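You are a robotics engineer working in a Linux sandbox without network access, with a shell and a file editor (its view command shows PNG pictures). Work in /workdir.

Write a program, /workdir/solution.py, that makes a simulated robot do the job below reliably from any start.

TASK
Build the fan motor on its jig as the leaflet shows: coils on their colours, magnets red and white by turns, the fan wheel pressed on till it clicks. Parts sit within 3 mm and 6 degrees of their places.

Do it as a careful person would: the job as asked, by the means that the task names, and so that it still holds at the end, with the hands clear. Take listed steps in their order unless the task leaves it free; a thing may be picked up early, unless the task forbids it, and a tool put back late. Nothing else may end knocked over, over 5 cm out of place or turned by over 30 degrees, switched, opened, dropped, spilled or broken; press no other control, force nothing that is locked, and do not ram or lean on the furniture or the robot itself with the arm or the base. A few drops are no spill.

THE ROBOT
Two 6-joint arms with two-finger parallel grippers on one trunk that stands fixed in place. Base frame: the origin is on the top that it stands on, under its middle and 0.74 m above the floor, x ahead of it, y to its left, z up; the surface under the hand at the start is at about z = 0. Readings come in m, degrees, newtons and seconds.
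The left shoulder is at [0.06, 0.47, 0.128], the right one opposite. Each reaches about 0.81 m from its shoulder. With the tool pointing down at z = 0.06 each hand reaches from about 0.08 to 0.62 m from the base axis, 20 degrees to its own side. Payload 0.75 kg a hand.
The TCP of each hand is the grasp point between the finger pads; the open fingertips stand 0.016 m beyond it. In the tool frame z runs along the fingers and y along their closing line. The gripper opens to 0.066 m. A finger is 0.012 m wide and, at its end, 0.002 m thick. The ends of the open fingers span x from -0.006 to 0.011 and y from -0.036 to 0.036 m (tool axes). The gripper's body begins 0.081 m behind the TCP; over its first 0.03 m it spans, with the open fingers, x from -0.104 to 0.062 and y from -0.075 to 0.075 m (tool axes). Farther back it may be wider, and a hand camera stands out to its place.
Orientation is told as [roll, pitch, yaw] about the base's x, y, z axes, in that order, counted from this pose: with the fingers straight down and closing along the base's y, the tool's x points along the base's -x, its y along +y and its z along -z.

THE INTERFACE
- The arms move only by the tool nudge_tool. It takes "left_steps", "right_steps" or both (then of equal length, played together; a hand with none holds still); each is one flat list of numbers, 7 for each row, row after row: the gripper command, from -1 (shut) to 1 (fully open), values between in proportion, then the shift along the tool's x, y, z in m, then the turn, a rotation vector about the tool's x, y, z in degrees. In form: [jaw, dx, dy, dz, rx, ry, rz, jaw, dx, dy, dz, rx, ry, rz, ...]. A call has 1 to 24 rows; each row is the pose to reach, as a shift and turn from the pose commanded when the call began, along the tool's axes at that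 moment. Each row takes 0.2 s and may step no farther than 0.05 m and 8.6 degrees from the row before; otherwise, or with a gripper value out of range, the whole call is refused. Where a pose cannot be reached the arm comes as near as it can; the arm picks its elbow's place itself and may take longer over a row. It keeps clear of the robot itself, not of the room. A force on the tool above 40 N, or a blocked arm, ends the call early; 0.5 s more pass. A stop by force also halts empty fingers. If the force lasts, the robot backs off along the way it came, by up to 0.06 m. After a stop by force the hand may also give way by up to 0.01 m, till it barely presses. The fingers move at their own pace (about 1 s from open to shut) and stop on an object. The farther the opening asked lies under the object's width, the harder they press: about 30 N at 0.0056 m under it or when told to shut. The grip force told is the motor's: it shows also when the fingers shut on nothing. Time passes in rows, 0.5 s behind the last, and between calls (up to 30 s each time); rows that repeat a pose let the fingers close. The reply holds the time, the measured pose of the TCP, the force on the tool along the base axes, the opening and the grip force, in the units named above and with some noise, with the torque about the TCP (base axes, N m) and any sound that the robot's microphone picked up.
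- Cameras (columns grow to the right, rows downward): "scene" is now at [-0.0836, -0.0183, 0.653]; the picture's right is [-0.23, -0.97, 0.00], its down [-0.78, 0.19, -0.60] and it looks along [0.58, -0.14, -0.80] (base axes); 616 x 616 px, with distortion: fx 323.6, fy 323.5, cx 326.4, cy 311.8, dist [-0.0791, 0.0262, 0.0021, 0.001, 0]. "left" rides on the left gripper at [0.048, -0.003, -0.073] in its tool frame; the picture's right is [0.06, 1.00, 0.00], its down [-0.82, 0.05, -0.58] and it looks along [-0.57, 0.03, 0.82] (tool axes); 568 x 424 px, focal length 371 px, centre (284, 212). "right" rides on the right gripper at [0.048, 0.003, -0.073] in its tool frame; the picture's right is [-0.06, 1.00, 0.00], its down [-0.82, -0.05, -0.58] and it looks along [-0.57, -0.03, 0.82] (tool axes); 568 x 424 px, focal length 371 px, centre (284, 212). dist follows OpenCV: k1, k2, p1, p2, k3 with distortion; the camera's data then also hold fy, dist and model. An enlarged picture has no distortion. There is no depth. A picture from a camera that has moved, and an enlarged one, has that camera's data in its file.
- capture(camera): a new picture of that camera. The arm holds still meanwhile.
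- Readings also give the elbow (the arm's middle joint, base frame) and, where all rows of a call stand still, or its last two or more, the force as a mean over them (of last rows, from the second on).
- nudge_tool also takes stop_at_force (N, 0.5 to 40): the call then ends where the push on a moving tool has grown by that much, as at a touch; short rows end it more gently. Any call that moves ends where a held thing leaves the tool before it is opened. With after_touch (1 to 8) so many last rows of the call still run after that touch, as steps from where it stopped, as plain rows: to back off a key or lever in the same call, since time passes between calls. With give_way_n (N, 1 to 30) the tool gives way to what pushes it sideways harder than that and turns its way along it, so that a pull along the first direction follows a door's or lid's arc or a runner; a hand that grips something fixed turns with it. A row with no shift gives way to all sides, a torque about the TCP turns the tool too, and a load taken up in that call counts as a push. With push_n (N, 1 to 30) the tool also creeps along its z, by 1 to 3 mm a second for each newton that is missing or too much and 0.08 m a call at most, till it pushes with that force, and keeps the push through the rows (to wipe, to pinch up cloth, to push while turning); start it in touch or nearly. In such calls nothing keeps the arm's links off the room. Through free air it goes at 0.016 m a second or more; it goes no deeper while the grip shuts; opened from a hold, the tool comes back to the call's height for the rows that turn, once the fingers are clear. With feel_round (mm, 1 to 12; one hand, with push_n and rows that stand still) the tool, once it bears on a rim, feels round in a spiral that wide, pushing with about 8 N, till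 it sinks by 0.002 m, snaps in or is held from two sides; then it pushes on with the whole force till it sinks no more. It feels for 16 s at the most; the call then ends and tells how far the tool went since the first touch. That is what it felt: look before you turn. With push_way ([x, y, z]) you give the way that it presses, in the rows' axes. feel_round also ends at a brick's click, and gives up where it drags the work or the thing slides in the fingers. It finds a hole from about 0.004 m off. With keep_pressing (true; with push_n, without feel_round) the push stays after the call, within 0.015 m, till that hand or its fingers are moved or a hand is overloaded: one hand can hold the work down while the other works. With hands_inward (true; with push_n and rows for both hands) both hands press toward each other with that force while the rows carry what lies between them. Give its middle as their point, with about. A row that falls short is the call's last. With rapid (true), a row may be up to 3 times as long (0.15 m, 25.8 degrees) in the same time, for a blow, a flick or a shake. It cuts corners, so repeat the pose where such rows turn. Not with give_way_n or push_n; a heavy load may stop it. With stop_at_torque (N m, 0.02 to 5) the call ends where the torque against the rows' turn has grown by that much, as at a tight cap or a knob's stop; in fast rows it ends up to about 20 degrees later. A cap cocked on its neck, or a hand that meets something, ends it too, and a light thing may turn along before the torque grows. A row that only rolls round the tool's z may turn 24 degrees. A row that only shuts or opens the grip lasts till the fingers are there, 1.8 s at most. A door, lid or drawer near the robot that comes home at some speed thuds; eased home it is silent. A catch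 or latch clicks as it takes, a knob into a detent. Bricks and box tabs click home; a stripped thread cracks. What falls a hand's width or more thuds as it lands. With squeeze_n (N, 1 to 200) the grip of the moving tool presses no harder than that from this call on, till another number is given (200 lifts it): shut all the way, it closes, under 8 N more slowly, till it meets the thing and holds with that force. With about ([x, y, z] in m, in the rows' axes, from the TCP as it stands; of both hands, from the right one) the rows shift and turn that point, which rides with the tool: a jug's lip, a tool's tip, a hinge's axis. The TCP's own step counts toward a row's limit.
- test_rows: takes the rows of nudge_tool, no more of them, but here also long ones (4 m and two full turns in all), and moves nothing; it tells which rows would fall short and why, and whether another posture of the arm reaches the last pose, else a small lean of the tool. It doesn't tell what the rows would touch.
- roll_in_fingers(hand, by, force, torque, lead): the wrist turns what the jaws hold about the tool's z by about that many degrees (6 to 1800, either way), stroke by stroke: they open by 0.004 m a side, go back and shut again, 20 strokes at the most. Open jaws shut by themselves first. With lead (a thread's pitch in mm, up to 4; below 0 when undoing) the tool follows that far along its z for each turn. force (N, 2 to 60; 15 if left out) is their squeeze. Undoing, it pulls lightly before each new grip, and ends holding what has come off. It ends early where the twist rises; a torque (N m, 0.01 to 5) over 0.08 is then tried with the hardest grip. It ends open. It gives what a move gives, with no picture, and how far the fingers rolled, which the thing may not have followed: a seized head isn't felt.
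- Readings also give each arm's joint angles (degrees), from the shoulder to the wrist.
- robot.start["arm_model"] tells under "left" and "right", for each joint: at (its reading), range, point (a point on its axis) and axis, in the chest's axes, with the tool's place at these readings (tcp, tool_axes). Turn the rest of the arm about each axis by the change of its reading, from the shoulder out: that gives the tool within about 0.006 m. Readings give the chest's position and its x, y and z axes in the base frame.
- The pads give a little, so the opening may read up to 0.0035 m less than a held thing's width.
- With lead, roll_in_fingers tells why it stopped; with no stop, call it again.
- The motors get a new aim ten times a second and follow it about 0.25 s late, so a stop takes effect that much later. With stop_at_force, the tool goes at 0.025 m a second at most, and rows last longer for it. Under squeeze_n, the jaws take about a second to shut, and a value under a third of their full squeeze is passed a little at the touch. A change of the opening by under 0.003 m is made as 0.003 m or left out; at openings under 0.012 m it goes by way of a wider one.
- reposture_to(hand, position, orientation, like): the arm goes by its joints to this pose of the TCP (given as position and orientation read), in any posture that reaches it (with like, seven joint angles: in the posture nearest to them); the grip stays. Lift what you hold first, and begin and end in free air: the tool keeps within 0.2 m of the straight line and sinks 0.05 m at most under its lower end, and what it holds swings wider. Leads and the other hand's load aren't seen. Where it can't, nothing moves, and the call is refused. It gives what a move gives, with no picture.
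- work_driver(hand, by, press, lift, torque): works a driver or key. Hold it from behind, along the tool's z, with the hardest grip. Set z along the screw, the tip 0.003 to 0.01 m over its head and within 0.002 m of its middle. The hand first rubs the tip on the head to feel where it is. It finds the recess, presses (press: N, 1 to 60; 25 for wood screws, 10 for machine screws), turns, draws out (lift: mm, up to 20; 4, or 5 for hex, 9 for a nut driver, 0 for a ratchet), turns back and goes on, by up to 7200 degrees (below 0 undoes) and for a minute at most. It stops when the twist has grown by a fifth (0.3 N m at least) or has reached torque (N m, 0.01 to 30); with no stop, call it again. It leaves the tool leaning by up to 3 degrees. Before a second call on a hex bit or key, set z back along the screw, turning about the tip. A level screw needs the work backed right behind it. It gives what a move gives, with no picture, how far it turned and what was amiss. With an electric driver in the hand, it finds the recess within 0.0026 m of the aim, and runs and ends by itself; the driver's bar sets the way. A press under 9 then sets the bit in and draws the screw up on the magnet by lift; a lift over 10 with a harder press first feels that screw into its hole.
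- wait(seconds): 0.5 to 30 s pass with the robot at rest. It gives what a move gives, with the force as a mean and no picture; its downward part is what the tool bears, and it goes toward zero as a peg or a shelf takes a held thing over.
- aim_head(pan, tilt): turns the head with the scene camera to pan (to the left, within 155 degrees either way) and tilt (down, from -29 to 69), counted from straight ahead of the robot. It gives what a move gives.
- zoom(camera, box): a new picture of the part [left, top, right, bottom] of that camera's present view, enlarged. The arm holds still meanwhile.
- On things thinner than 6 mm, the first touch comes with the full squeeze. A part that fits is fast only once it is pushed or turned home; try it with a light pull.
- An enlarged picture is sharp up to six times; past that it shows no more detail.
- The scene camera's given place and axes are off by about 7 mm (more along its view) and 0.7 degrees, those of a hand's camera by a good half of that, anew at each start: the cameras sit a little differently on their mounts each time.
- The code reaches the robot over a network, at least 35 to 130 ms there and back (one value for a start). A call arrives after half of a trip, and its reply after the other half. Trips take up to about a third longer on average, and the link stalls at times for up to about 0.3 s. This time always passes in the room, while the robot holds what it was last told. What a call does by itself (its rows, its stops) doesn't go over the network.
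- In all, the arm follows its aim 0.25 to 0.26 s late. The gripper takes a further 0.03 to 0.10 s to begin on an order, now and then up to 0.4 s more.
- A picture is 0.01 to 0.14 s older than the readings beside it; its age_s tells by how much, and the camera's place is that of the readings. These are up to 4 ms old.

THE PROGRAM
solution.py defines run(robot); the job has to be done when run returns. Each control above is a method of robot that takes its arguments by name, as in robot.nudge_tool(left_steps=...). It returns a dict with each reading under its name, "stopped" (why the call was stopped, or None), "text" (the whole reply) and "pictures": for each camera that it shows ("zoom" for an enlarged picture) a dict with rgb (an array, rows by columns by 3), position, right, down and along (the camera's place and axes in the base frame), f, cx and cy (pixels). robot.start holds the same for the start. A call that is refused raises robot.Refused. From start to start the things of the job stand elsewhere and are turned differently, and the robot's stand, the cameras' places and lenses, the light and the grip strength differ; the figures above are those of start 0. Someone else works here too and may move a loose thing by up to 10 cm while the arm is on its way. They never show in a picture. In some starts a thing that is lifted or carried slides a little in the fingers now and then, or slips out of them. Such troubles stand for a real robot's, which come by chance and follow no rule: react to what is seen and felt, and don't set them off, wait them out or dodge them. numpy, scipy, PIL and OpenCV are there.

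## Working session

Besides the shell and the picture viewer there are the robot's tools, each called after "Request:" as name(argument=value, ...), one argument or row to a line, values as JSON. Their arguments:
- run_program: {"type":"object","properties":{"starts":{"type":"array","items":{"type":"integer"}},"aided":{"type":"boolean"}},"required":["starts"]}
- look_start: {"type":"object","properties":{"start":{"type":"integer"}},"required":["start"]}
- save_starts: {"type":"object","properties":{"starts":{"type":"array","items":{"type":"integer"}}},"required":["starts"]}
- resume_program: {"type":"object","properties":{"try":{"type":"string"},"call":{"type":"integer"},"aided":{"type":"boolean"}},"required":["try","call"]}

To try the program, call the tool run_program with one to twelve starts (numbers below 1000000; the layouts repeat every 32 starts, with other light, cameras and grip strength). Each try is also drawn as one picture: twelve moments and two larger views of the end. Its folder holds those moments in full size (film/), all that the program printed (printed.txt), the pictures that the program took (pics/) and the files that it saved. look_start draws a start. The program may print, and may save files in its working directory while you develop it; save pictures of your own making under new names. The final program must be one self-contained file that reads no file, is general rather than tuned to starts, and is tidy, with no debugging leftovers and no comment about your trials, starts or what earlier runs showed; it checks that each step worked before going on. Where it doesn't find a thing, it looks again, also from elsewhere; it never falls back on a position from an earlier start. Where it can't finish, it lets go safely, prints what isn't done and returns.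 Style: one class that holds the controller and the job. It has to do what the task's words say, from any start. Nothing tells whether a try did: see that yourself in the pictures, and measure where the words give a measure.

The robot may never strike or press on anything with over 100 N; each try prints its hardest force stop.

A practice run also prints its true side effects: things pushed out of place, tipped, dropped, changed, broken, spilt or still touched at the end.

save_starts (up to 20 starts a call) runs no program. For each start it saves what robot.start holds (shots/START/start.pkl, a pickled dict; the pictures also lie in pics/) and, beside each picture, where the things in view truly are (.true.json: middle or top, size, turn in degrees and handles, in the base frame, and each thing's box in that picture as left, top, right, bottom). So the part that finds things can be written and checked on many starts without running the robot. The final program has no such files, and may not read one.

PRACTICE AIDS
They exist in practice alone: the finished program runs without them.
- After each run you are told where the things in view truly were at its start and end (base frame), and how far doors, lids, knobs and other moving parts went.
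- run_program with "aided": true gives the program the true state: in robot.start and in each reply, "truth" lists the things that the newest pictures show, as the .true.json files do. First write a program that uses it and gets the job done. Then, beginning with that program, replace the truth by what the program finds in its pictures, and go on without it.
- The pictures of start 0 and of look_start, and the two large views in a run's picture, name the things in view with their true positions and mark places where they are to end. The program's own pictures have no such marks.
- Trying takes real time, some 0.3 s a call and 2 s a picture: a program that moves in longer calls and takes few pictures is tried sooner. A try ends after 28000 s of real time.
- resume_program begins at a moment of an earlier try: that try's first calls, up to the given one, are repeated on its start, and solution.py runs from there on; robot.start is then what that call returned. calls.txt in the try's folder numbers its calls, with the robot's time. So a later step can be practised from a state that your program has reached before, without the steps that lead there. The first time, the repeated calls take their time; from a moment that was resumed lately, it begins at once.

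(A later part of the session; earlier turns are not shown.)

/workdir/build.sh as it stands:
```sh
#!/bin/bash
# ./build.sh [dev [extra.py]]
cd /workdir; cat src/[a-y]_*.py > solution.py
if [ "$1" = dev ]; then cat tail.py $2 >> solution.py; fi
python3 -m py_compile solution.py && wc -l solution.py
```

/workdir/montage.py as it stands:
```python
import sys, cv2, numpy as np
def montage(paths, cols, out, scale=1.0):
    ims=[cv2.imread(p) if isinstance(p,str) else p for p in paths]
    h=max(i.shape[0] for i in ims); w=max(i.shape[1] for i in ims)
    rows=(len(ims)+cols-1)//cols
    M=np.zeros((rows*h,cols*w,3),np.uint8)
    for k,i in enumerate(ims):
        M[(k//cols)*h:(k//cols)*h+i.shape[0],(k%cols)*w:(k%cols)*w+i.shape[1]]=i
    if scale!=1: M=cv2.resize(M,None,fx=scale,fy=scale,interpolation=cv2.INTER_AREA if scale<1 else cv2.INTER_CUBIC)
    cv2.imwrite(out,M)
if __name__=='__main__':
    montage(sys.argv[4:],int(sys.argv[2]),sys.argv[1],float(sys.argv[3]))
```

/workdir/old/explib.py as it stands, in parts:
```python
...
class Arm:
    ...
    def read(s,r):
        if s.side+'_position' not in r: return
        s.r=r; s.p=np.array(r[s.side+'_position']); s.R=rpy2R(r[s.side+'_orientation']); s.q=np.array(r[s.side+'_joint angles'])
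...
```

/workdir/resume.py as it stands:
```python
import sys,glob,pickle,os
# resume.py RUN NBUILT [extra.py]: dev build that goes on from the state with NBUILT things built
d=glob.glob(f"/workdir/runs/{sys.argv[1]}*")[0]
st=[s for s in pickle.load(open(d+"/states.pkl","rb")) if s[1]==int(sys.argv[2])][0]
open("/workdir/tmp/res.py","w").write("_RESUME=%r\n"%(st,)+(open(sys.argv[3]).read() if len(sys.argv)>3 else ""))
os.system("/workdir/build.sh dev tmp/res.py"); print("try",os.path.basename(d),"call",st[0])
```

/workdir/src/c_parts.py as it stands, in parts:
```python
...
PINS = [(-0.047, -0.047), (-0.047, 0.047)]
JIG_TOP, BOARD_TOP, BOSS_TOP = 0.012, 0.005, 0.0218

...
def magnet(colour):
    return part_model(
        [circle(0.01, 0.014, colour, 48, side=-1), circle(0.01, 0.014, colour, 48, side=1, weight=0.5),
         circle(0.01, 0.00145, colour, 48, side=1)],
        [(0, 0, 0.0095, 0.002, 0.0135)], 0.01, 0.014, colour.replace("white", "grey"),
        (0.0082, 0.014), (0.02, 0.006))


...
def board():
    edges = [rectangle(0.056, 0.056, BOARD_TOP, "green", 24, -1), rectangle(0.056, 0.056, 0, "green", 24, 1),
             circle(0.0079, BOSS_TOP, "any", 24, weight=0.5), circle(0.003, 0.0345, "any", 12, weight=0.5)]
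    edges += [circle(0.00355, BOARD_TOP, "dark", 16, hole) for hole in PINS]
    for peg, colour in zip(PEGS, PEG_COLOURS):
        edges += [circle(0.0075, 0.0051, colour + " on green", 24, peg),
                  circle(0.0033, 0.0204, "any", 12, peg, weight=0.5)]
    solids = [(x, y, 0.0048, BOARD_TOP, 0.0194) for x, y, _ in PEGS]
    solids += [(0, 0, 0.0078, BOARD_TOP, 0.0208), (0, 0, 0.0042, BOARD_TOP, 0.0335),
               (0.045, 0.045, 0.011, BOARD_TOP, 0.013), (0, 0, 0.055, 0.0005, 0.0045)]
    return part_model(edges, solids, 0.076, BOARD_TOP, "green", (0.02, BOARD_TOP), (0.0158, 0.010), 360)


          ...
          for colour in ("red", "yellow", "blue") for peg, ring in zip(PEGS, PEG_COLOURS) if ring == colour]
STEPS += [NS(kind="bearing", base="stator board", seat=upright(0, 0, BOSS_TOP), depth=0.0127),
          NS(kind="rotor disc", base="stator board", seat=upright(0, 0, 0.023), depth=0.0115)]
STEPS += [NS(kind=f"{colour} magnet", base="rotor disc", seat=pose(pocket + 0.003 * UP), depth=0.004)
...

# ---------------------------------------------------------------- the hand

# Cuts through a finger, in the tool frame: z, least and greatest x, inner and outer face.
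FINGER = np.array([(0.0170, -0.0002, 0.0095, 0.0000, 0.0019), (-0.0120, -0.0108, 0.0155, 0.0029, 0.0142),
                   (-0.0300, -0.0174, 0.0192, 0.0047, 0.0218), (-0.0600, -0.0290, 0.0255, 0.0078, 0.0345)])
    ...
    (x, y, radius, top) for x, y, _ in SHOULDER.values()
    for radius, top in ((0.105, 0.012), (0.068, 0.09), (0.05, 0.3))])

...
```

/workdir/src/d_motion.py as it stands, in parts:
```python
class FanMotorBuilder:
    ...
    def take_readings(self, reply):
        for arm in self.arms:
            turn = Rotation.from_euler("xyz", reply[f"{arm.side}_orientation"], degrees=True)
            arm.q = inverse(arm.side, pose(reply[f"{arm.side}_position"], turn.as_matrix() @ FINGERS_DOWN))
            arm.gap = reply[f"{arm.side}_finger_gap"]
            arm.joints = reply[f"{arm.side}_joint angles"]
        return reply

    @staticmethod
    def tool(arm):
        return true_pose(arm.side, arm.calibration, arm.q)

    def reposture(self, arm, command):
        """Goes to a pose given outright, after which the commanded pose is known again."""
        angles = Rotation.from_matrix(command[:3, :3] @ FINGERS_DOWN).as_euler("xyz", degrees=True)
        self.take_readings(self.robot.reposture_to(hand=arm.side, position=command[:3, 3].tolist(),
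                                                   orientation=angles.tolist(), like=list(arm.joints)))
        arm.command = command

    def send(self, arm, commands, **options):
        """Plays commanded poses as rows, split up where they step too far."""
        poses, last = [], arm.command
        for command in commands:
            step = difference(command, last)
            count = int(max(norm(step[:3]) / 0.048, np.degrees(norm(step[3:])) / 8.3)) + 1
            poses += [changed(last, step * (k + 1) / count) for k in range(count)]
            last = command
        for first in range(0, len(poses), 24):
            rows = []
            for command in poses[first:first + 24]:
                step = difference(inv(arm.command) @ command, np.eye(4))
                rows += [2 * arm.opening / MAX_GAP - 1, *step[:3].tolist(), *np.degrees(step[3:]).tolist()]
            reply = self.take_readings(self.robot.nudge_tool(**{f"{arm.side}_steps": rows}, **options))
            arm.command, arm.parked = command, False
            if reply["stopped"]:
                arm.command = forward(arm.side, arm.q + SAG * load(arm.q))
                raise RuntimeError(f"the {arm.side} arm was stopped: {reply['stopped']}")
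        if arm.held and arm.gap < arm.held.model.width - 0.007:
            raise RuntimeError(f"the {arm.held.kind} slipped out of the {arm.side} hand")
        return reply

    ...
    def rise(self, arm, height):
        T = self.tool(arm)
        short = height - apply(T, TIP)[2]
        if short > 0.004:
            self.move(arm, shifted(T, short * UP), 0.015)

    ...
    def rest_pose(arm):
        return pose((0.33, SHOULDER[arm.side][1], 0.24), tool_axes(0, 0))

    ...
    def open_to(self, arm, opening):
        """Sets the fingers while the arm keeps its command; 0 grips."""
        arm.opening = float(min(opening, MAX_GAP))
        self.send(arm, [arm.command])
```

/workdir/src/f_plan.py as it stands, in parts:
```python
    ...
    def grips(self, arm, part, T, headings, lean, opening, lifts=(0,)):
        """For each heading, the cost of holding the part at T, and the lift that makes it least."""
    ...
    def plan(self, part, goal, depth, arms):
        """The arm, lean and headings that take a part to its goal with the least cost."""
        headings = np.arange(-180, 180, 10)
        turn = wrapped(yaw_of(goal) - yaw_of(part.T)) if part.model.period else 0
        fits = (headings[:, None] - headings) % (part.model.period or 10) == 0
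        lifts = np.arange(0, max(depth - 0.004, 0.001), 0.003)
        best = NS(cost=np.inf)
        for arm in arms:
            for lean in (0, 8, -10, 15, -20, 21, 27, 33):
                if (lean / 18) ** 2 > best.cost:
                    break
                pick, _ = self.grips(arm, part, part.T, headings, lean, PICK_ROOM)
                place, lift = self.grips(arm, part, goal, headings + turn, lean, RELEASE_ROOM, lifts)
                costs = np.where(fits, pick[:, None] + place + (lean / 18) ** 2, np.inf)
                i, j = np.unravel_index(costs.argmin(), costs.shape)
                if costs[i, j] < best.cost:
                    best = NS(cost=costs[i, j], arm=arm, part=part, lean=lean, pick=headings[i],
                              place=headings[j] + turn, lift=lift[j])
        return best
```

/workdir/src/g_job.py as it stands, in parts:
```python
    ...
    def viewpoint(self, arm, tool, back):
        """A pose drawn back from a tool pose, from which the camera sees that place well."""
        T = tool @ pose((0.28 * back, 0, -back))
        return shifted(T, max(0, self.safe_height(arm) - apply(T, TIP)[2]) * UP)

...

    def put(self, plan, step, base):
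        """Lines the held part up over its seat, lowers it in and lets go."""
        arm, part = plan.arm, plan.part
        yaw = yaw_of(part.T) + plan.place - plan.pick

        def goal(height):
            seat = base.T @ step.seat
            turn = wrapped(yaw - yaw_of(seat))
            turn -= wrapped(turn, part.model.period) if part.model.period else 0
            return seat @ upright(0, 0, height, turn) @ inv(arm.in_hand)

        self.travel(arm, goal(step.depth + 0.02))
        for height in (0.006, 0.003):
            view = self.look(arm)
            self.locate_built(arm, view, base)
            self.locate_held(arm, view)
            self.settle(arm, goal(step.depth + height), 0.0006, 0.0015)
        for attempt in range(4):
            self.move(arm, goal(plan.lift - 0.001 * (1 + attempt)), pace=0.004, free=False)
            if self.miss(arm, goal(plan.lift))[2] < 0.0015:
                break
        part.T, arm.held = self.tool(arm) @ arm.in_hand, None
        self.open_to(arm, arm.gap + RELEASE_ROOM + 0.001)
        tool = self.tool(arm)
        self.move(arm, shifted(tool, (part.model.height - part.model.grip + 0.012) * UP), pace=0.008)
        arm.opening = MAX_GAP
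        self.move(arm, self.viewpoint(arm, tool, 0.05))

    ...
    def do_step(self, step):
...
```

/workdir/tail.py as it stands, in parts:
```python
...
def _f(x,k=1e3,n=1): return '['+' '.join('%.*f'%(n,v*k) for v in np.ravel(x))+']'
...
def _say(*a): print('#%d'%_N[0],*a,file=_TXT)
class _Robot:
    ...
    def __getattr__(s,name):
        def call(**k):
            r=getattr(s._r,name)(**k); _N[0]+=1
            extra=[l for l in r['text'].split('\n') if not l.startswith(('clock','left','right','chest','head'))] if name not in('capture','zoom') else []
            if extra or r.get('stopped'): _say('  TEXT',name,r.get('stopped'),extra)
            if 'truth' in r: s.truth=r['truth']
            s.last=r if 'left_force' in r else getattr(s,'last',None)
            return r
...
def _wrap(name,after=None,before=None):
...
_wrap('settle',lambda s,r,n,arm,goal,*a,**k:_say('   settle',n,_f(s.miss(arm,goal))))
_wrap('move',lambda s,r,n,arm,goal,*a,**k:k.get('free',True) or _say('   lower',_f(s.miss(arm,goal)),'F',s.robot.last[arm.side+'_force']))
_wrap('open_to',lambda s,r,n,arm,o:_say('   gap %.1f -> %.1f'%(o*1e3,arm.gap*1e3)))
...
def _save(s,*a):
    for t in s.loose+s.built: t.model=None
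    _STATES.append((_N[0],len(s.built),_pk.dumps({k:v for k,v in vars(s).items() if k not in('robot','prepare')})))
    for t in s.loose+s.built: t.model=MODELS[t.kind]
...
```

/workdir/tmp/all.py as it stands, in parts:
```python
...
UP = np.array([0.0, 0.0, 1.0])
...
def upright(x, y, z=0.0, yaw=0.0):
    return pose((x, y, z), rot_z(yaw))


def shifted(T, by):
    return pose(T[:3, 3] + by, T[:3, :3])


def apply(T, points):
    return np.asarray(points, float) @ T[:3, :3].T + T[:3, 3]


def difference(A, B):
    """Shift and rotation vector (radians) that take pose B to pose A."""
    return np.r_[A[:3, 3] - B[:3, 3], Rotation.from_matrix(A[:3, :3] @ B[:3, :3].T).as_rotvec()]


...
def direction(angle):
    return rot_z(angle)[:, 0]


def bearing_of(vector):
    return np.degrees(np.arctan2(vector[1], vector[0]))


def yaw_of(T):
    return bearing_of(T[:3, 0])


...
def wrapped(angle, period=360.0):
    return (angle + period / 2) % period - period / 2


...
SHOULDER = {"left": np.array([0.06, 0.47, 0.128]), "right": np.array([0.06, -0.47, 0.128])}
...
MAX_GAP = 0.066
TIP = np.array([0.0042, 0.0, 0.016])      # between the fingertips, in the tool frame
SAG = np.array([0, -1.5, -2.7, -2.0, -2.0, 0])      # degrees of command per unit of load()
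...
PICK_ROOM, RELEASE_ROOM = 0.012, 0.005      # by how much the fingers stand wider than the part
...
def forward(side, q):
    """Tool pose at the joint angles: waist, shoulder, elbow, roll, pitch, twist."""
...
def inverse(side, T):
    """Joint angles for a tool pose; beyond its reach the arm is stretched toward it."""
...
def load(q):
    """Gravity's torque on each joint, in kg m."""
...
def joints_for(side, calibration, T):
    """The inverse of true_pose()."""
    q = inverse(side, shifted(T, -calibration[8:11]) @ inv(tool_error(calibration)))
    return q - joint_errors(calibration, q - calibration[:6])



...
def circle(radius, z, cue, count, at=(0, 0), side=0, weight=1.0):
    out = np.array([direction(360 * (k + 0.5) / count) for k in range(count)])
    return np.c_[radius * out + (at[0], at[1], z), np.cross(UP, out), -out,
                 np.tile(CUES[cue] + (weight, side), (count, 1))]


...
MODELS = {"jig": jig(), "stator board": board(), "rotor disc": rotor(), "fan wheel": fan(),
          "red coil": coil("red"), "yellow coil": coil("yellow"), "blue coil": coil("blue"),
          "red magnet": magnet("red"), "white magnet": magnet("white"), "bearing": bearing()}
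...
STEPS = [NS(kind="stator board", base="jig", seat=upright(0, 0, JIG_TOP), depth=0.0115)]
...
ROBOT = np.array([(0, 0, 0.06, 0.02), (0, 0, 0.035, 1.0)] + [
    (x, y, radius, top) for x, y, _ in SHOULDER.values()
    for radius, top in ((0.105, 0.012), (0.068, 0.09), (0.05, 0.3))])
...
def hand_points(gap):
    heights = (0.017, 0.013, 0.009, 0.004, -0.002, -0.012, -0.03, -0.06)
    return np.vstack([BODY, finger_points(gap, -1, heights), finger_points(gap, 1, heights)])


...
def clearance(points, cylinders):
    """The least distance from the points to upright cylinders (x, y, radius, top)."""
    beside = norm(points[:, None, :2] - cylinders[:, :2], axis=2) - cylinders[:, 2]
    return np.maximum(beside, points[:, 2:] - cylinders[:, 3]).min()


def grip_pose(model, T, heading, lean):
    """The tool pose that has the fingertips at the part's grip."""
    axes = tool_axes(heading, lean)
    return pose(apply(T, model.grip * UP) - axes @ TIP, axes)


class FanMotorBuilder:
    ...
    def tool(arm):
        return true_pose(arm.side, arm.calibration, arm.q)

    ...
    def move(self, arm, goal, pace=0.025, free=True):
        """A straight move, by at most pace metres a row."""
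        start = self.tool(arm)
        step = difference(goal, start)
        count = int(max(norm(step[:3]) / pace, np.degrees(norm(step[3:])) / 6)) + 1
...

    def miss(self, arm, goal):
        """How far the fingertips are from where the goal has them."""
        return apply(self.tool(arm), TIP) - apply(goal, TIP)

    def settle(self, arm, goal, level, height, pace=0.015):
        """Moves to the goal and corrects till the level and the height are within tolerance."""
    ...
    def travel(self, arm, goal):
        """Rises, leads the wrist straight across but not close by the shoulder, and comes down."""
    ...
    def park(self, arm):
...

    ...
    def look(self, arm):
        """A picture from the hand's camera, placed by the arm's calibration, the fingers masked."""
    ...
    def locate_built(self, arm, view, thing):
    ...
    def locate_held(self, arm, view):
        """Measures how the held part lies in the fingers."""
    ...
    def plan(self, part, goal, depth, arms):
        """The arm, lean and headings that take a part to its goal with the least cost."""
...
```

View /workdir/tmp/m.png

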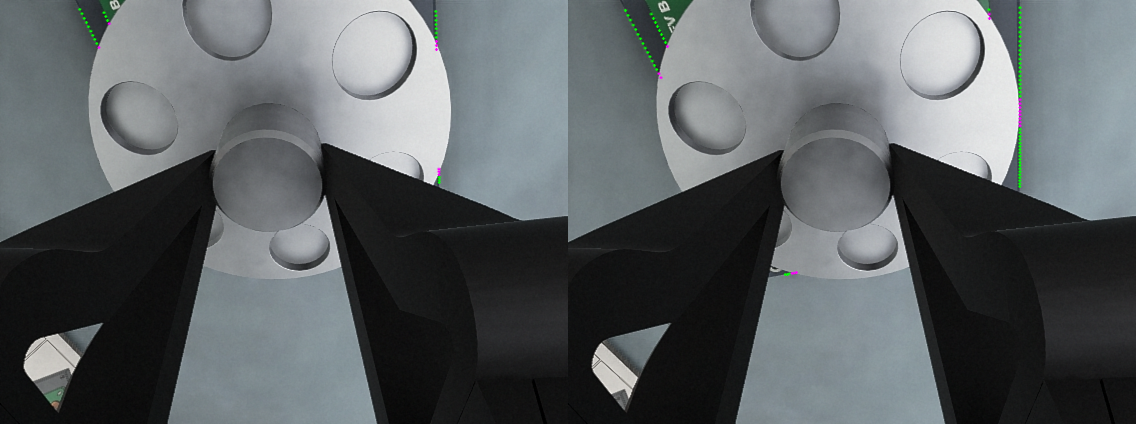

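```bash
cd /workdir && cat > x.py <<'E'
def _put(self, plan, step, base):
    arm, part = plan.arm, plan.part
    yaw = yaw_of(part.T) + plan.place - plan.pick
    def goal(height,dx=0,dy=0):
        seat = base.T @ step.seat
        turn = wrapped(yaw - yaw_of(seat))
        turn -= wrapped(turn, part.model.period) if part.model.period else 0
        return seat @ upright(dx, dy, height, turn) @ inv(arm.in_hand)
    self.travel(arm, goal(step.depth + 0.02))
    for dx,dy in [(0,0),(0,1),(0,-1),(1,0),(-1,0),(0,2),(0,-2),(2,0),(-2,0),(0,3),(0,-3),(3,0),(-3,0),(0,0)]:
        dx*=1e-3; dy*=1e-3
        self.move(arm,goal(step.depth+.004,dx,dy))
        self.locate_held(arm, self.look(arm))
        self.settle(arm, goal(step.depth + .002,dx,dy), 0.0005, 0.001)
        out=[_f(self.miss(arm,goal(0)))]
        for h in (-.002,-.005,-.008):
            self.move(arm, goal(step.depth+h,dx,dy), pace=0.002, free=False)
            out.append(_f(self.miss(arm,goal(0)))+'%.0f'%self.robot.last[arm.side+'_force'][2])
            if self.miss(arm,goal(step.depth+h))[2]>.004: break
        _say('PROBE',_f([dx,dy],n=0),*out)
        T=self.tool(arm); self.move(arm,shifted(T,(0,0,goal(step.depth+.004)[2,3]-T[2,3])),pace=.004)
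    raise SystemError
_B.put=_put
STEPS[11].depth=.012
E
python3 resume.py 016 12 x.py
```

```text
1058 solution.py
try 016_start3 call 311
```

Request:
resume_program(
  try="016_start3",
  call=311,
  aided=true,
)

```text
start 3: the program ran to its end; ended at 416 s after 117 calls; force stops 0; side effects: fm rotor is still touched; picture: runs/017_start3/film.png
truly, at the start (base frame, m): stator board middle [0.387, 0.113, 0.017], turned 1.0 degrees; red coil middle [0.063, 0.065, 0.008], turned -155.0 degrees; yellow coil middle [0.198, 0.168, 0.008], turned -102.0 degrees; blue coil middle [0.259, 0.172, 0.008], turned 103.0 degrees; red coil middle [0.173, 0.239, 0.008], turned -67.0 degrees; yellow coil middle [0.384, 0.328, 0.008], turned -96.0 degrees; blue coil middle [0.111, 0.166, 0.008], turned -25.0 degrees; red coil middle [0.444, 0.282, 0.008], turned 9.0 degrees; yellow coil middle [0.256, 0.246, 0.008], turned 176.0 degrees; blue coil middle [0.346, 0.258, 0.008], turned -122.0 degrees; double row bearing middle [0.151, -0.054, 0.006], turned 70.0 degrees; rotor disc middle [0.121, -0.211, 0.014], turned -38.0 degrees; red magnet middle [0.095, -0.351, 0.007], turned 118.0 degrees; white magnet middle [0.217, -0.392, 0.007], turned -28.0 degrees; red magnet middle [0.165, -0.331, 0.007], turned 41.0 degrees; white magnet middle [0.255, -0.463, 0.007], turned 59.0 degrees
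truly, at the end (base frame, m): stator board middle [0.291, -0.05, 0.029], turned -90.0 degrees; red coil middle [0.31, -0.083, 0.025], turned -133.0 degrees; blue coil middle [0.262, -0.026, 0.025], turned 43.0 degrees; red coil middle [0.253, -0.05, 0.025], turned -76.0 degrees; red coil middle [0.31, -0.017, 0.025], turned 29.0 degrees; yellow coil middle [0.262, -0.075, 0.025], turned 155.0 degrees; rotor disc middle [0.291, -0.05, 0.065], turned -30.0 degrees; red magnet middle [0.095, -0.351, 0.007], turned 118.0 degrees; white magnet middle [0.217, -0.392, 0.007], turned -28.0 degrees; red magnet middle [0.165, -0.331, 0.007], turned 41.0 degrees; white magnet middle [0.255, -0.463, 0.007], turned 59.0 degrees; red magnet middle [0.34, -0.38, 0.007], turned -67.0 degrees; white magnet middle [0.21, -0.484, 0.007], turned 98.0 degrees; fan wheel middle [0.309, -0.244, 0.013], turned 142.0 degrees; fan motor leaflet middle [0.589, -0.02, 0.133], turned -89.0 degrees; parts bin middle [0.645, 0.48, 0.035], turned -91.0 degrees
28, in run
    try: b.build()
         ~~~~~~~^^
  File "solution.py", line 957, in build
    self.do_step(step)
    ~~~~~~~~~~~~^^^^^^
  File "solution.py", line 1001, in g
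    try: r=f(s,*a,**k)
           ~^^^^^^^^^^
  File "solution.py", line 951, in do_step
    self.put(plan, step, base)
    ~~~~~~~~^^^^^^^^^^^^^^^^^^
  File "solution.py", line 1056, in _put
    raise SystemError
SystemError

t=239 built 12
```

```bash
cd /workdir && grep -E "PROBE|held|TEXT" runs/017_start3/log.txt | cut -c1-150
```

```text
#323    lock locate_held rotor disc s0.73 n115 [-0.4 -0.4 0.4] [0.3 0.0 -0.0]
#327    lock locate_held rotor disc s0.75 n119 [-0.0 -0.1 0.1] [0.0 0.0 0.1]
#335 PROBE [0 0] [0.3 0.1 13.9] [-0.6 -1.1 8.0]-1 [-0.3 0.4 5.8]-1 [-0.3 0.2 4.4]0
#338    lock locate_held rotor disc s0.77 n122 [-0.0 -0.0 0.0] [-0.1 0.0 -0.0]
#342 PROBE [0 1] [-0.0 1.1 13.7] [-0.6 0.3 9.1]0 [-0.1 0.5 5.8]-2 [-0.3 0.7 5.2]-2
#345    lock locate_held rotor disc s0.75 n120 [0.0 -0.0 -0.0] [0.0 0.0 0.0]
#348 PROBE [0 -1] [-0.1 -0.8 14.2] [-0.3 -0.5 11.5]-1 [-0.8 -1.7 6.0]0 [-0.4 -1.1 4.0]1
#351    lock locate_held rotor disc s0.77 n122 [-0.0 0.0 0.0] [-0.0 -0.0 -0.0]
#358 PROBE [1 0] [1.0 0.2 13.8] [-0.5 -1.7 8.4]-1 [0.2 -0.9 7.3]-1 [0.3 -0.4 4.3]0
#361    lock locate_held rotor disc s0.76 n121 [0.0 -0.0 -0.0] [0.0 -0.0 0.0]
#367 PROBE [-1 0] [-0.8 0.4 14.6] [-0.3 0.5 10.4]1 [-1.1 0.8 8.2]-1 [-1.1 0.3 4.6]1
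#370    lock locate_held rotor disc s0.76 n120 [-0.0 0.0 -0.0] [0.0 -0.0 0.0]
#373 PROBE [0 2] [0.3 2.4 14.5] [0.1 2.3 12.1]-1 [-0.0 2.8 11.4]11
#376    lock locate_held rotor disc s0.77 n122 [-0.0 -0.1 0.0] [-0.3 0.1 0.0]
#379 PROBE [0 -2] [0.1 -2.1 14.0] [0.0 -2.5 11.1]2 [0.3 -1.7 11.2]5
#382    lock locate_held rotor disc s0.77 n121 [0.0 0.0 0.0] [0.1 -0.0 -0.0]
#386 PROBE [2 0] [1.9 0.2 14.5] [2.2 0.4 12.3]0 [2.0 0.8 11.5]11
#389    lock locate_held rotor disc s0.75 n119 [-0.0 -0.1 0.0] [-0.3 0.0 0.1]
#393 PROBE [-2 0] [-2.0 0.4 14.4] [-2.3 0.2 12.6]1 [-1.8 0.0 7.8]1 [-1.9 -0.4 4.5]-2
#396    lock locate_held rotor disc s0.75 n119 [0.0 -0.0 -0.0] [0.0 0.1 0.0]
#399 PROBE [0 3] [0.1 3.0 14.3] [-0.1 2.9 11.5]6 [-0.1 3.1 11.4]11
#402    lock locate_held rotor disc s0.76 n119 [-0.0 -0.2 0.0] [-0.6 0.1 0.0]
#405 PROBE [0 -3] [-0.2 -2.6 14.4] [-0.2 -3.1 11.3]4 [-0.4 -2.5 11.1]10
#408    lock locate_held rotor disc s0.74 n117 [0.0 0.0 -0.0] [0.0 0.0 0.1]
#412 PROBE [3 0] [3.5 0.2 13.2] [3.2 -0.7 11.5]2 [3.3 -0.6 11.4]6
#415    lock locate_held rotor disc s0.74 n117 [0.0 -0.0 -0.0] [-0.0 -0.0 0.0]
#419 PROBE [-3 0] [-3.4 -0.3 13.8] [-3.0 -0.0 11.3]3 [-2.8 0.1 11.2]4
#422    lock locate_held rotor disc s0.73 n115 [-0.0 -0.0 0.0] [-0.0 -0.0 -0.0]
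#427 PROBE [0 0] [0.0 -0.1 14.0] [-0.5 -0.9 10.0]0 [-0.7 -0.7 8.0]0 [-0.2 0.3 7.4]-1
```

```bash
cd /workdir
cat > x.py <<'E'
def _build(self):
    arm=self.arms[1]; self.park(arm); self.park(self.arms[0])
    def rows(poses):
        out=[]
        for c in poses:
            st=difference(inv(arm.command)@c,np.eye(4)); out+=[0,*st[:3].tolist(),*np.degrees(st[3:]).tolist()]
        return out
    m=MODELS['red magnet']; S=SHOULDER['right']
    def test(b,r,dh,lean):
        T=upright(*(S+r*direction(b))[:2]); g=grip_pose(m,T,b+dh,lean)
        far=grip_pose(m,upright(*(S+.27*direction(b))[:2],.1),b+dh,lean)
        return self.robot._r.test_rows(right_steps=rows([far,shifted(g,.05*UP),g]))
    r=test(73,.124,0,0); _say({k:v for k,v in r.items() if k not in('truth','pictures')})
    r=test(73,.2,0,0); _say({k:v for k,v in r.items() if k not in('truth','pictures')})
    for lean in (-10,-20,-30): _say(lean,test(73,.124,0,lean)['text'])
_B.build=_build
E
./build.sh dev x.py
```

```text
1049 solution.py
```

Request:
run_program(
  starts=[3],
  aided=true,
)

```text
start 3: the program ran to its end; ended at 4 s after 7 calls; force stops 0; side effects: none; picture: runs/018_start3/film.png
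truly, at the start (base frame, m): stator board middle [0.387, 0.113, 0.017], turned 1.0 degrees; red coil middle [0.063, 0.065, 0.008], turned -155.0 degrees; yellow coil middle [0.198, 0.168, 0.008], turned -102.0 degrees; blue coil middle [0.259, 0.172, 0.008], turned 103.0 degrees; red coil middle [0.173, 0.239, 0.008], turned -67.0 degrees; yellow coil middle [0.384, 0.328, 0.008], turned -96.0 degrees; blue coil middle [0.111, 0.166, 0.008], turned -25.0 degrees; red coil middle [0.444, 0.282, 0.008], turned 9.0 degrees; yellow coil middle [0.256, 0.246, 0.008], turned 176.0 degrees; blue coil middle [0.346, 0.258, 0.008], turned -122.0 degrees; double row bearing middle [0.151, -0.054, 0.006], turned 70.0 degrees; rotor disc middle [0.121, -0.211, 0.014], turned -38.0 degrees; red magnet middle [0.095, -0.351, 0.007], turned 118.0 degrees; white magnet middle [0.217, -0.392, 0.007], turned -28.0 degrees; red magnet middle [0.165, -0.331, 0.007], turned 41.0 degrees; white magnet middle [0.255, -0.463, 0.007], turned 59.0 degrees
truly, at the end (base frame, m): stator board middle [0.387, 0.113, 0.017], turned 1.0 degrees; red coil middle [0.063, 0.065, 0.008], turned -155.0 degrees; yellow coil middle [0.198, 0.168, 0.008], turned -102.0 degrees; blue coil middle [0.259, 0.172, 0.008], turned 103.0 degrees; red coil middle [0.173, 0.239, 0.008], turned -67.0 degrees; yellow coil middle [0.384, 0.328, 0.008], turned -96.0 degrees; blue coil middle [0.111, 0.166, 0.008], turned -25.0 degrees; red coil middle [0.444, 0.282, 0.008], turned 9.0 degrees; yellow coil middle [0.256, 0.246, 0.008], turned 176.0 degrees; blue coil middle [0.346, 0.258, 0.008], turned -122.0 degrees; double row bearing middle [0.151, -0.054, 0.006], turned 70.0 degrees; rotor disc middle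 [0.121, -0.211, 0.014], turned -38.0 degrees; red magnet middle [0.095, -0.351, 0.007], turned 118.0 degrees; white magnet middle [0.217, -0.392, 0.007], turned -28.0 degrees; red magnet middle [0.165, -0.331, 0.007], turned 41.0 degrees; white magnet middle [0.255, -0.463, 0.007], turned 59.0 degrees
t=2 built 0
```

```bash
cd /workdir && cut -c1-900 runs/018_start3/log.txt
```

```text
#2 {'stopped': None, 'text': "right hand would fall short: row 3 (row 3: the arm would meet the robot's body; short by 0.022 m and 0.0 degrees; no clear posture reaches the last pose from here; it does with the tool turned by [-13.0, -7.0, 0.0] degrees about the base axes)", 'right hand would fall short': "row 3 (row 3: the arm would meet the robot's body; short by 0.022 m and 0.0 degrees; no clear posture reaches the last pose from here; it does with the tool turned by [-13.0, -7.0, 0.0] degrees about the base axes)"}
#2 {'stopped': None, 'text': 'every row is in reach', 'every row is in reach': ''}
#2 -10 every row is in reach
#2 -20 every row is in reach
#2 -30 every row is in reach
#2 left cal [0.0 0.0 0.0 0.0 0.0 0.0 0.0 0.0] [0.0 0.0 0.0 0.0 0.0 0.0] bias [0.00 0.00 0.00 0.00 0.00 0.00]
#2 right cal [0.0 0.0 0.0 0.0 0.0 0.0 0.0 0.0] [0.0 0.0 0.0 0.0 0.0 0.0] bias [0.00 0.00 0.00 0.00 0.00 0.00]
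```

```bash
cd /workdir && python3 - <<'E'
s=open('x.py').read()
i=s.index("    r=test(73,.124,0,0)")
s=s[:i]+'''    out=[]
    for S,bs,name in ((SHOULDER['right'],(0,45,90),'base'),(np.zeros(3),(-60,0,45),'trunk')):
      for b in bs:
        for dh in ((0,45,90,135) if name=='base' else (-120,-60,0,60)):
          for lean in (15,0,-12,-25):
            def ok(r):
                p=(S+r*direction(b)); h=bearing_of(p-SHOULDER['right'])+dh
                g=grip_pose(m,upright(*p[:2]),h,lean)
                far=grip_pose(m,upright(*(S+.27*direction(b))[:2],.1),h,lean)
                t=self.robot._r.test_rows(right_steps=rows([far,shifted(g,.05*UP),g]))['text']
                return 'row 3' not in t,t,g
            lo,hi=(.09 if name=='base' else .04),.25; why=''; G=None
            for k in range(6):
                o,t,g=ok((lo+hi)/2)
                if o: hi=(lo+hi)/2; G=g
                else: lo=(lo+hi)/2; why=t[t.index('row 3:'):][:60]
            out.append((name,b,dh,lean,hi,why,G))
    _pk.dump(out,open('bound.pkl','wb'))
_B.build=_build
'''
open('x.py','w').write(s)
E
./build.sh dev x.py
```

```text
1064 solution.py
```

Request:
run_program(
  starts=[3],
  aided=true,
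)

```text
start 3: the program ran to its end; ended at 31 s after 578 calls; force stops 0; side effects: none; picture: runs/019_start3/film.png
truly, at the start (base frame, m): stator board middle [0.387, 0.113, 0.017], turned 1.0 degrees; red coil middle [0.063, 0.065, 0.008], turned -155.0 degrees; yellow coil middle [0.198, 0.168, 0.008], turned -102.0 degrees; blue coil middle [0.259, 0.172, 0.008], turned 103.0 degrees; red coil middle [0.173, 0.239, 0.008], turned -67.0 degrees; yellow coil middle [0.384, 0.328, 0.008], turned -96.0 degrees; blue coil middle [0.111, 0.166, 0.008], turned -25.0 degrees; red coil middle [0.444, 0.282, 0.008], turned 9.0 degrees; yellow coil middle [0.256, 0.246, 0.008], turned 176.0 degrees; blue coil middle [0.346, 0.258, 0.008], turned -122.0 degrees; double row bearing middle [0.151, -0.054, 0.006], turned 70.0 degrees; rotor disc middle [0.121, -0.211, 0.014], turned -38.0 degrees; red magnet middle [0.095, -0.351, 0.007], turned 118.0 degrees; white magnet middle [0.217, -0.392, 0.007], turned -28.0 degrees; red magnet middle [0.165, -0.331, 0.007], turned 41.0 degrees; white magnet middle [0.255, -0.463, 0.007], turned 59.0 degrees
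truly, at the end (base frame, m): stator board middle [0.387, 0.113, 0.017], turned 1.0 degrees; red coil middle [0.063, 0.065, 0.008], turned -155.0 degrees; yellow coil middle [0.198, 0.168, 0.008], turned -102.0 degrees; blue coil middle [0.259, 0.172, 0.008], turned 103.0 degrees; red coil middle [0.173, 0.239, 0.008], turned -67.0 degrees; yellow coil middle [0.384, 0.328, 0.008], turned -96.0 degrees; blue coil middle [0.111, 0.166, 0.008], turned -25.0 degrees; red coil middle [0.444, 0.282, 0.008], turned 9.0 degrees; yellow coil middle [0.256, 0.246, 0.008], turned 176.0 degrees; blue coil middle [0.346, 0.258, 0.008], turned -122.0 degrees; double row bearing middle [0.151, -0.054, 0.006], turned 70.0 degrees; rotor disc middle [0.121, -0.211, 0.014], turned -38.0 degrees; red magnet middle [0.095, -0.351, 0.007], turned 118.0 degrees; white magnet middle [0.217, -0.392, 0.007], turned -28.0 degrees; red magnet middle [0.165, -0.331, 0.007], turned 41.0 degrees; white magnet middle [0.255, -0.463, 0.007], turned 59.0 degrees
t=65 built 0
```

```bash
cd /workdir && cat > tmp/r3.py <<'E'
exec(open('dev.py').read())
B=pickle.load(open('runs/019_start3/bound.pkl','rb'))
last=None
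for name,b,dh,lean,r,why,G in B:
    if (name,b,dh)!=last: print('\n',name,b,dh,end=': '); last=(name,b,dh)
    if G is None: print('%d none'%lean,why[7:30],end=' | '); continue
    q=inverse('right',G); c=clearance(apply(G,hand_points(.033)),ROBOT)
    print('%d r%.0f c%.0f %s'%(lean,r*1e3,c*1e3,'B' if 'body' in why else why[7:22]),end=' | ')
E
python3 tmp/r3.py
```

```text
 base 0 0: 15 r190 c41 B | 0 r138 c13 B | -12 r92 c-7  | -25 r92 c-8  | 
 base 0 45: 15 r180 c25 B | 0 r92 c-14  | -12 r92 c-8  | -25 r92 c-9  | 
 base 0 90: 15 r172 c31 B | 0 r92 c-19  | -12 r92 c-32  | -25 r178 c36 B | 
 base 0 135: 15 r92 c-15  | 0 r178 c28 B | -12 r185 c20 B | -25 r92 c-35  | 
 base 45 0: 15 r192 c44 B | 0 r135 c13 B | -12 r92 c-7  | -25 r92 c-8  | 
 base 45 45: 15 r185 c30 B | 0 r92 c-14  | -12 r92 c-8  | -25 r92 c-9  | 
 base 45 90: 15 r178 c36 B | 0 r178 c38 B | -12 r178 c35 B | -25 r178 c36 B | 
 base 45 135: 15 r92 c-15  | 0 r180 c30 B | -12 r192 c27 B | -25 r92 c-35  | 
 base 90 0: 15 r188 c39 B | 0 r132 c13 B | -12 r92 c-7  | -25 r92 c-8  | 
 base 90 45: 15 r182 c28 B | 0 r92 c-14  | -12 r92 c-8  | -25 r92 c-9  | 
 base 90 90: 15 r172 c31 B | 0 r172 c33 B | -12 r172 c30 B | -25 r180 c38 B | 
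 base 90 135: 15 r92 c-15  | 0 r92 c-27  | -12 r92 c-40  | -25 r92 c-35  | 
 trunk -60 -120: 15 r43 c-30  | 0 r79 c-19 B | -12 r73 c-9 B | -25 r73 c-0 B | 
 trunk -60 -60: 15 r106 c-4 B | 0 r106 c6 B | -12 r106 c-4 B | -25 r106 c-1 B | 
 trunk -60 0: 15 r73 c-32 B | 0 r86 c-2 B | -12 r96 c-4 B | -25 r43 c-32  | 
 trunk -60 60: 15 r43 c-16  | 0 r43 c-33  | -12 r43 c-30  | -25 r43 c-30  | 
 trunk 0 -120: 15 r92 c-13 B | 0 r79 c-19 B | -12 r70 c-11 B | -25 r70 c-3 B | 
 trunk 0 -60: 15 r99 c-21 B | 0 r73 c-27 B | -12 r70 c-10 B | -25 r43 c-17  | 
 trunk 0 0: 15 r106 c-2 B | 0 r106 c-1 B | -12 r106 c-4 B | -25 r43 c-28  | 
 trunk 0 60: 15 r76 c-25 B | 0 r89 c4 B | -12 r106 c-18 B | -25 r43 c-34  | 
 trunk 45 -120: 15 r43 c-32  | 0 r43 c-32  | -12 r43 c-26  | -25 r43 c-24  | 
 trunk 45 -60: 15 r43 c-19  | 0 r43 c-17  | -12 r43 c-24  | -25 r43 c-15  | 
 trunk 45 0: 15 r43 c-29  | 0 r43 c-24  | -12 r43 c-30  | -25 r43 c-17  | 
 trunk 45 60: 15 r43 c-30  | 0 r43 c-30  | -12 r43 c-29  | -25 r43 c-31  | 
```

```bash
cd /workdir && python3 - <<'E'
import re
s=open('src/c_parts.py').read()
s=s.replace("JIG_TOP, BOARD_TOP, BOSS_TOP = 0.012, 0.005, 0.0218","JIG_TOP, BOARD_TOP, BOSS_TOP = 0.012, 0.005, 0.023")
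s=s.replace("circle(0.0079, BOSS_TOP,","circle(0.0079, 0.0218,")
s=s.replace("seat=upright(0, 0, BOSS_TOP), depth=0.0127)","seat=upright(0, 0, BOSS_TOP), depth=0.0115)")
s=s.replace("seat=upright(0, 0, 0.023), depth=0.0115)","seat=upright(0, 0, BOSS_TOP), depth=0.012)")
s=s.replace("(0.0082, 0.014), (0.02, 0.006))","(0.0082, 0.014), (0.02, 0.007))")
s=s.replace("((0.105, 0.012), (0.068, 0.09), (0.05, 0.3))","((0.105, 0.012), (0.08, 0.3))")
open('src/c_parts.py','w').write(s)

s=open('src/d_motion.py').read()
s=s.replace('''    def send(self, arm, commands, **options):''','''    @staticmethod
    def rows(arm, commands):
        steps = [difference(inv(arm.command) @ command, np.eye(4)) for command in commands]
        rows = [np.r_[2 * arm.opening / MAX_GAP - 1, step[:3], np.degrees(step[3:])] for step in steps]
        return {f"{arm.side}_steps": np.ravel(rows).tolist()}

    def in_reach(self, arm, path):
        """Asks the robot whether it would go through these true poses."""
        joints = [joints_for(arm.side, arm.calibration, T) for T in path]
        commands = [self.rest_pose(arm)] + [forward(arm.side, q + SAG * load(q) + arm.bias) for q in joints]
        return "fall short" not in self.robot.test_rows(**self.rows(arm, commands))["text"]

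    def send(self, arm, commands, **options):''')
a=s.index("            rows = []\n"); b=s.index('            if reply["stopped"]:')
s=s[:a]+'''            chunk = poses[first:first + 24]
            reply = self.take_readings(self.robot.nudge_tool(**self.rows(arm, chunk), **options))
            arm.command, arm.parked = chunk[-1], False
'''+s[b:]
open('src/d_motion.py','w').write(s)

s=open('src/f_plan.py').read()
a=s.index("        best = NS(cost=np.inf)")
s=s[:a]+'''        plans = []
        for arm in arms:
            for lean in (0, 8, -10, 15, -20, 21, 27, -30, 33):
                pick, _ = self.grips(arm, part, part.T, headings, lean, PICK_ROOM)
                if pick.min() == np.inf:
                    continue
                place, lift = self.grips(arm, part, goal, headings + turn, lean, RELEASE_ROOM, lifts)
                costs = np.where(fits, pick[:, None] + place + (lean / 18) ** 2, np.inf)
                plans += [NS(cost=costs[i, j], arm=arm, part=part, lean=lean, pick=headings[i],
                             place=headings[j] + turn, lift=lift[j])
                          for i, j in enumerate(costs.argmin(1)) if costs[i, j] < np.inf]
        for plan in sorted(plans, key=lambda plan: plan.cost)[:40]:
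            grip = grip_pose(part.model, part.T, plan.pick, plan.lean)
            inward = 0.006 * direction(bearing_of(SHOULDER[plan.arm.side] - grip[:3, 3]))
            if self.in_reach(plan.arm, [self.viewpoint(plan.arm, grip, 0.06), shifted(grip, inward), grip]):
                return plan
        return NS(cost=np.inf)
'''
open('src/f_plan.py','w').write(s)

s=open('src/g_job.py').read()
a=s.index("        for height in (0.006, 0.003):"); b=s.index("        part.T, arm.held = self.tool(arm) @ arm.in_hand, None")
s=s[:a]+'''        for height in (0.006, 0.002):
            view = self.look(arm)
            self.locate_built(arm, view, base)
            self.locate_held(arm, view)
            self.settle(arm, goal(step.depth + height), 0.0007, 0.0015)
        for aside in TRIES:
            seat = shifted(goal(0), aside)
            self.settle(arm, shifted(seat, (step.depth + 0.002) * UP), 0.0007, 0.0015)
            if self.lower(arm, seat, plan.lift) < max(plan.lift + 0.0015, step.depth - 0.004):
                break
            self.rise(arm, apply(seat, TIP)[2] + step.depth + 0.005)
        else:
            raise RuntimeError(f"the {part.kind} does not go into its place")
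'''+s[b:]
s=s.replace('''    def put(self, plan, step, base):''','''    def lower(self, arm, seat, floor):
        """Goes down in short steps to floor above the seat, or till stopped; the height reached."""
        height, stalls = self.miss(arm, seat)[2], 0
        while height > floor + 0.0012 and stalls < 2:
            aim = max(height - 0.0045, floor - 0.001) - 0.002 * stalls
            self.move(arm, shifted(seat, aim * UP), pace=0.002, free=False)
            before, height = height, self.miss(arm, seat)[2]
            stalls = stalls + 1 if height > before - 0.001 else 0
        return height

    def put(self, plan, step, base):''')
open('src/g_job.py','w').write(s)
s=open('src/c_parts.py').read()
s=s.replace('''

# ---------------------------------------------------------------- the hand
''','''# Where a part is tried, one after the other, as long as it meets the rim of its place.
TRIES = [radius * direction(angle) for radius, angles in
         ((0, (0, 0)), (0.0014, (0, 180, 90, 270)), (0.0026, (45, 225, 135, 315))) for angle in angles]


# ---------------------------------------------------------------- the hand
''',1)
open('src/c_parts.py','w').write(s)
s=open('tail.py').read()
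s=s.replace("""_wrap('move',lambda s,r,n,arm,goal,*a,**k:k.get('free',True) or _say('   lower',_f(s.miss(arm,goal)),'F',s.robot.last[arm.side+'_force']))""","""_wrap('lower',lambda s,r,n,arm,seat,floor:_say('   lower',n,'floor %.0f'%(floor*1e3),_f(s.miss(arm,seat)),'F',s.robot.last[arm.side+'_force']))""")
s=s.replace("if name not in('capture','zoom') else []","if name not in('capture','zoom') and r['text']!='every row is in reach' else []")
open('tail.py','w').write(s)
E
cat > x.py <<'E'
_put0=_B.put
def _put(self, plan, step, base):
    if step.kind!='fan wheel': return _put0(self,plan,step,base)
    arm, part = plan.arm, plan.part
    yaw = yaw_of(part.T) + plan.place - plan.pick
    def goal(height,dx=0,dy=0):
        seat = base.T @ step.seat
        turn = wrapped(yaw - yaw_of(seat))
        turn -= wrapped(turn, part.model.period) if part.model.period else 0
        return seat @ upright(0, 0, height, turn) @ inv(arm.in_hand)
    self.travel(arm, goal(step.depth + 0.02))
    for h in (.006,.002):
        v=self.look(arm); self.locate_built(arm,v,base); self.locate_held(arm,v)
        self.settle(arm, goal(step.depth + h), 0.0005, 0.001)
    for h in (7,4,1,-2,-5):
        self.move(arm, goal(h*1e-3), pace=0.002, free=False)
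        _say('PROBE',h,_f(self.miss(arm,goal(0))),self.robot.last[arm.side+'_force'])
    part.T, arm.held = self.tool(arm) @ arm.in_hand, None
    self.open_to(arm, arm.gap + RELEASE_ROOM + 0.001)
    tool = self.tool(arm)
    self.move(arm, shifted(tool, (part.model.height - part.model.grip + 0.012) * UP), pace=0.008)
    arm.opening = MAX_GAP
    self.move(arm, self.viewpoint(arm, tool, 0.05))
_B.put=_put
def _build(self):
    for step in STEPS[len(self.built)-1:]: self.do_step(step)
    _save(self)
_B.build=_build
E
python3 resume.py 016 15 x.py
```

```text
1092 solution.py
try 016_start3 call 387
```

Request:
resume_program(
  try="016_start3",
  call=387,
  aided=true,
)

```text
start 3: the program ran to its end; ended at 521 s after 139 calls; force stops 0; side effects: none; picture: runs/020_start3/film.png
truly, at the start (base frame, m): stator board middle [0.387, 0.113, 0.017], turned 1.0 degrees; red coil middle [0.063, 0.065, 0.008], turned -155.0 degrees; yellow coil middle [0.198, 0.168, 0.008], turned -102.0 degrees; blue coil middle [0.259, 0.172, 0.008], turned 103.0 degrees; red coil middle [0.173, 0.239, 0.008], turned -67.0 degrees; yellow coil middle [0.384, 0.328, 0.008], turned -96.0 degrees; blue coil middle [0.111, 0.166, 0.008], turned -25.0 degrees; red coil middle [0.444, 0.282, 0.008], turned 9.0 degrees; yellow coil middle [0.256, 0.246, 0.008], turned 176.0 degrees; blue coil middle [0.346, 0.258, 0.008], turned -122.0 degrees; double row bearing middle [0.151, -0.054, 0.006], turned 70.0 degrees; rotor disc middle [0.121, -0.211, 0.014], turned -38.0 degrees; red magnet middle [0.095, -0.351, 0.007], turned 118.0 degrees; white magnet middle [0.217, -0.392, 0.007], turned -28.0 degrees; red magnet middle [0.165, -0.331, 0.007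], turned 41.0 degrees; white magnet middle [0.255, -0.463, 0.007], turned 59.0 degrees
truly, at the end (base frame, m): stator board middle [0.29, -0.05, 0.029], turned -90.0 degrees; rotor disc middle [0.291, -0.051, 0.048], turned -34.0 degrees; fan wheel middle [0.291, -0.05, 0.066], turned 165.0 degrees; fan motor leaflet middle [0.589, -0.02, 0.133], turned -89.0 degrees; parts bin middle [0.645, 0.48, 0.035], turned -91.0 degrees
t=190 built 20
```

```bash
cd /workdir && d=$(ls -d runs/020*); grep -E "PICK|SEATED|lower|TEXT|lock seated" $d/log.txt | cut -c1-170 | head -30; awk '/PICK fan/,0' $d/log.txt | cut -c1-140
```

```text
#388 PICK red magnet right [93 -349 0] cost 9.6 lean -10 pick 80 place 50 lift 0 t=60
#405    lower 2 floor 0 [-0.1 0.4 0.1] F [0.3, 0.1, 3.9]
#409    lock seated red magnet s1.00 n35 [1.0 0.1 -1.2] [0.1 0.3 0.0]
#409 SEATED red magnet [319.3 -78.4 37.3] -29 [([0.323, -0.072, 0.045], [0.038, 0.052], 86.0, 0)]
#412 PICK white magnet right [211 -391 0] cost 4.1 lean 0 pick 30 place 70 lift 0 t=82
#435    lower 2 floor 0 [-0.7 0.1 -0.4] F [1.5, 1.9, 4.5]
#439    lock seated white magnet s0.99 n35 [-0.5 0.5 -0.4] [0.2 0.6 0.0]
#439 SEATED white magnet [256.9 -35.2 37.5] 40 [([0.259, -0.029, 0.045], [0.038, 0.052], 14.0, 0)]
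#441 PICK white magnet right [246 -459 0] cost 4.7 lean 0 pick 10 place 60 lift 0 t=109
#464    lower 2 floor 0 [0.7 -0.3 -0.2] F [-0.6, -1.4, 2.1]
#468    lock seated white magnet s0.99 n35 [0.8 0.2 -0.6] [-0.2 -0.5 -0.0]
#468 SEATED white magnet [286.0 -94.7 37.4] 51 [([0.29, -0.089, 0.045], [0.038, 0.052], 109.0, 0)]
#469 PICK white magnet right [202 -479 0] cost 6.4 lean 0 pick 0 place 60 lift 0 t=132
#490    lower 1 floor 0 [-0.2 -0.9 1.0] F [0.9, 1.5, 1.6]
#494    lock seated white magnet s1.00 n34 [0.8 -0.1 -0.6] [-0.0 -0.4 -0.0]
#494 SEATED white magnet [322.5 -40.6 37.5] 57 [([0.325, -0.034, 0.045], [0.038, 0.052], 157.0, 0)]
#497 PICK fan wheel right [308 -248 0] cost 0.0 lean 0 pick 50 place 52 lift 0 t=158
#526    lock seated fan wheel s0.75 n101 [0.9 0.4 1.6] [0.0 0.0 -0.7]
#526 SEATED fan wheel [289.1 -56.5 54.2] 14 [([0.291, -0.05, 0.066], [0.054, 0.079], 165.0, 0)]
#497 PICK fan wheel right [308 -248 0] cost 0.0 lean 0 pick 50 place 52 lift 0 t=158
#499    lock locate_loose fan wheel s0.67 n90 [-3.6 -3.2 0.1] [0.1 0.1 -8.2]
#501    lock locate_loose fan wheel s0.62 n70 [-0.4 0.6 0.1] [0.0 0.0 -0.0]
#503    settle 2 [-0.1 -0.0 0.0]
#504    gap 0.0 -> 35.5
#506    lock locate_held fan wheel s0.59 n56 [-0.3 -0.4 0.0] [0.1 0.1 -2.2]
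#509    lock locate_built rotor disc s0.00 n0 [0.0 0.0 0.0] [0.0 0.0 0.0]
#509    lock locate_held fan wheel s0.56 n53 [0.0 -0.1 0.0] [0.0 0.2 -2.2]
#514    settle 5 [-0.1 0.2 0.1]
#515    lock locate_built rotor disc s0.00 n0 [0.0 0.0 0.0] [0.0 0.0 0.0]
#515    lock locate_held fan wheel s0.60 n56 [0.0 -0.0 0.0] [0.0 0.0 -7.6]
#517    settle 2 [-0.1 -0.4 0.1]
#518 PROBE 7 [0.2 -0.1 7.6] [-0.5, -0.9, 3.4]
#519 PROBE 4 [-0.2 -0.1 3.7] [0.2, 0.6, 1.6]
#520 PROBE 1 [-0.1 0.0 1.4] [-0.6, -0.2, 3.1]
#521 PROBE -2 [-0.2 0.1 1.2] [-0.2, -0.6, 3.8]
#522 PROBE -5 [-0.3 0.3 1.0] [-1.2, -0.2, 12.3]
#523    gap 41.5 -> 41.7
#526    lock locate_built rotor disc s0.00 n0 [0.0 0.0 0.0] [0.0 0.0 0.0]
#526    lock seated fan wheel s0.75 n101 [0.9 0.4 1.6] [0.0 0.0 -0.7]
#526 SEATED fan wheel [289.1 -56.5 54.2] 14 [([0.291, -0.05, 0.066], [0.054, 0.079], 165.0, 0)]
#526 left cal [-1.8 0.3 0.1 3.2 -0.0 2.6 -0.2 -0.3] [6.3 -4.8 2.1 -0.4 -0.3 -0.2] bias [-0.05 -0.13 0.16 0.01 -0.02 -0.02]
#526 right cal [-0.2 0.4 0.4 -1.5 0.2 -1.9 -0.2 0.8] [-3.8 -3.0 3.6 -0.9 0.4 -0.3] bias [0.06 -0.13 0.26 -0.07 -0.08 0.12]
```

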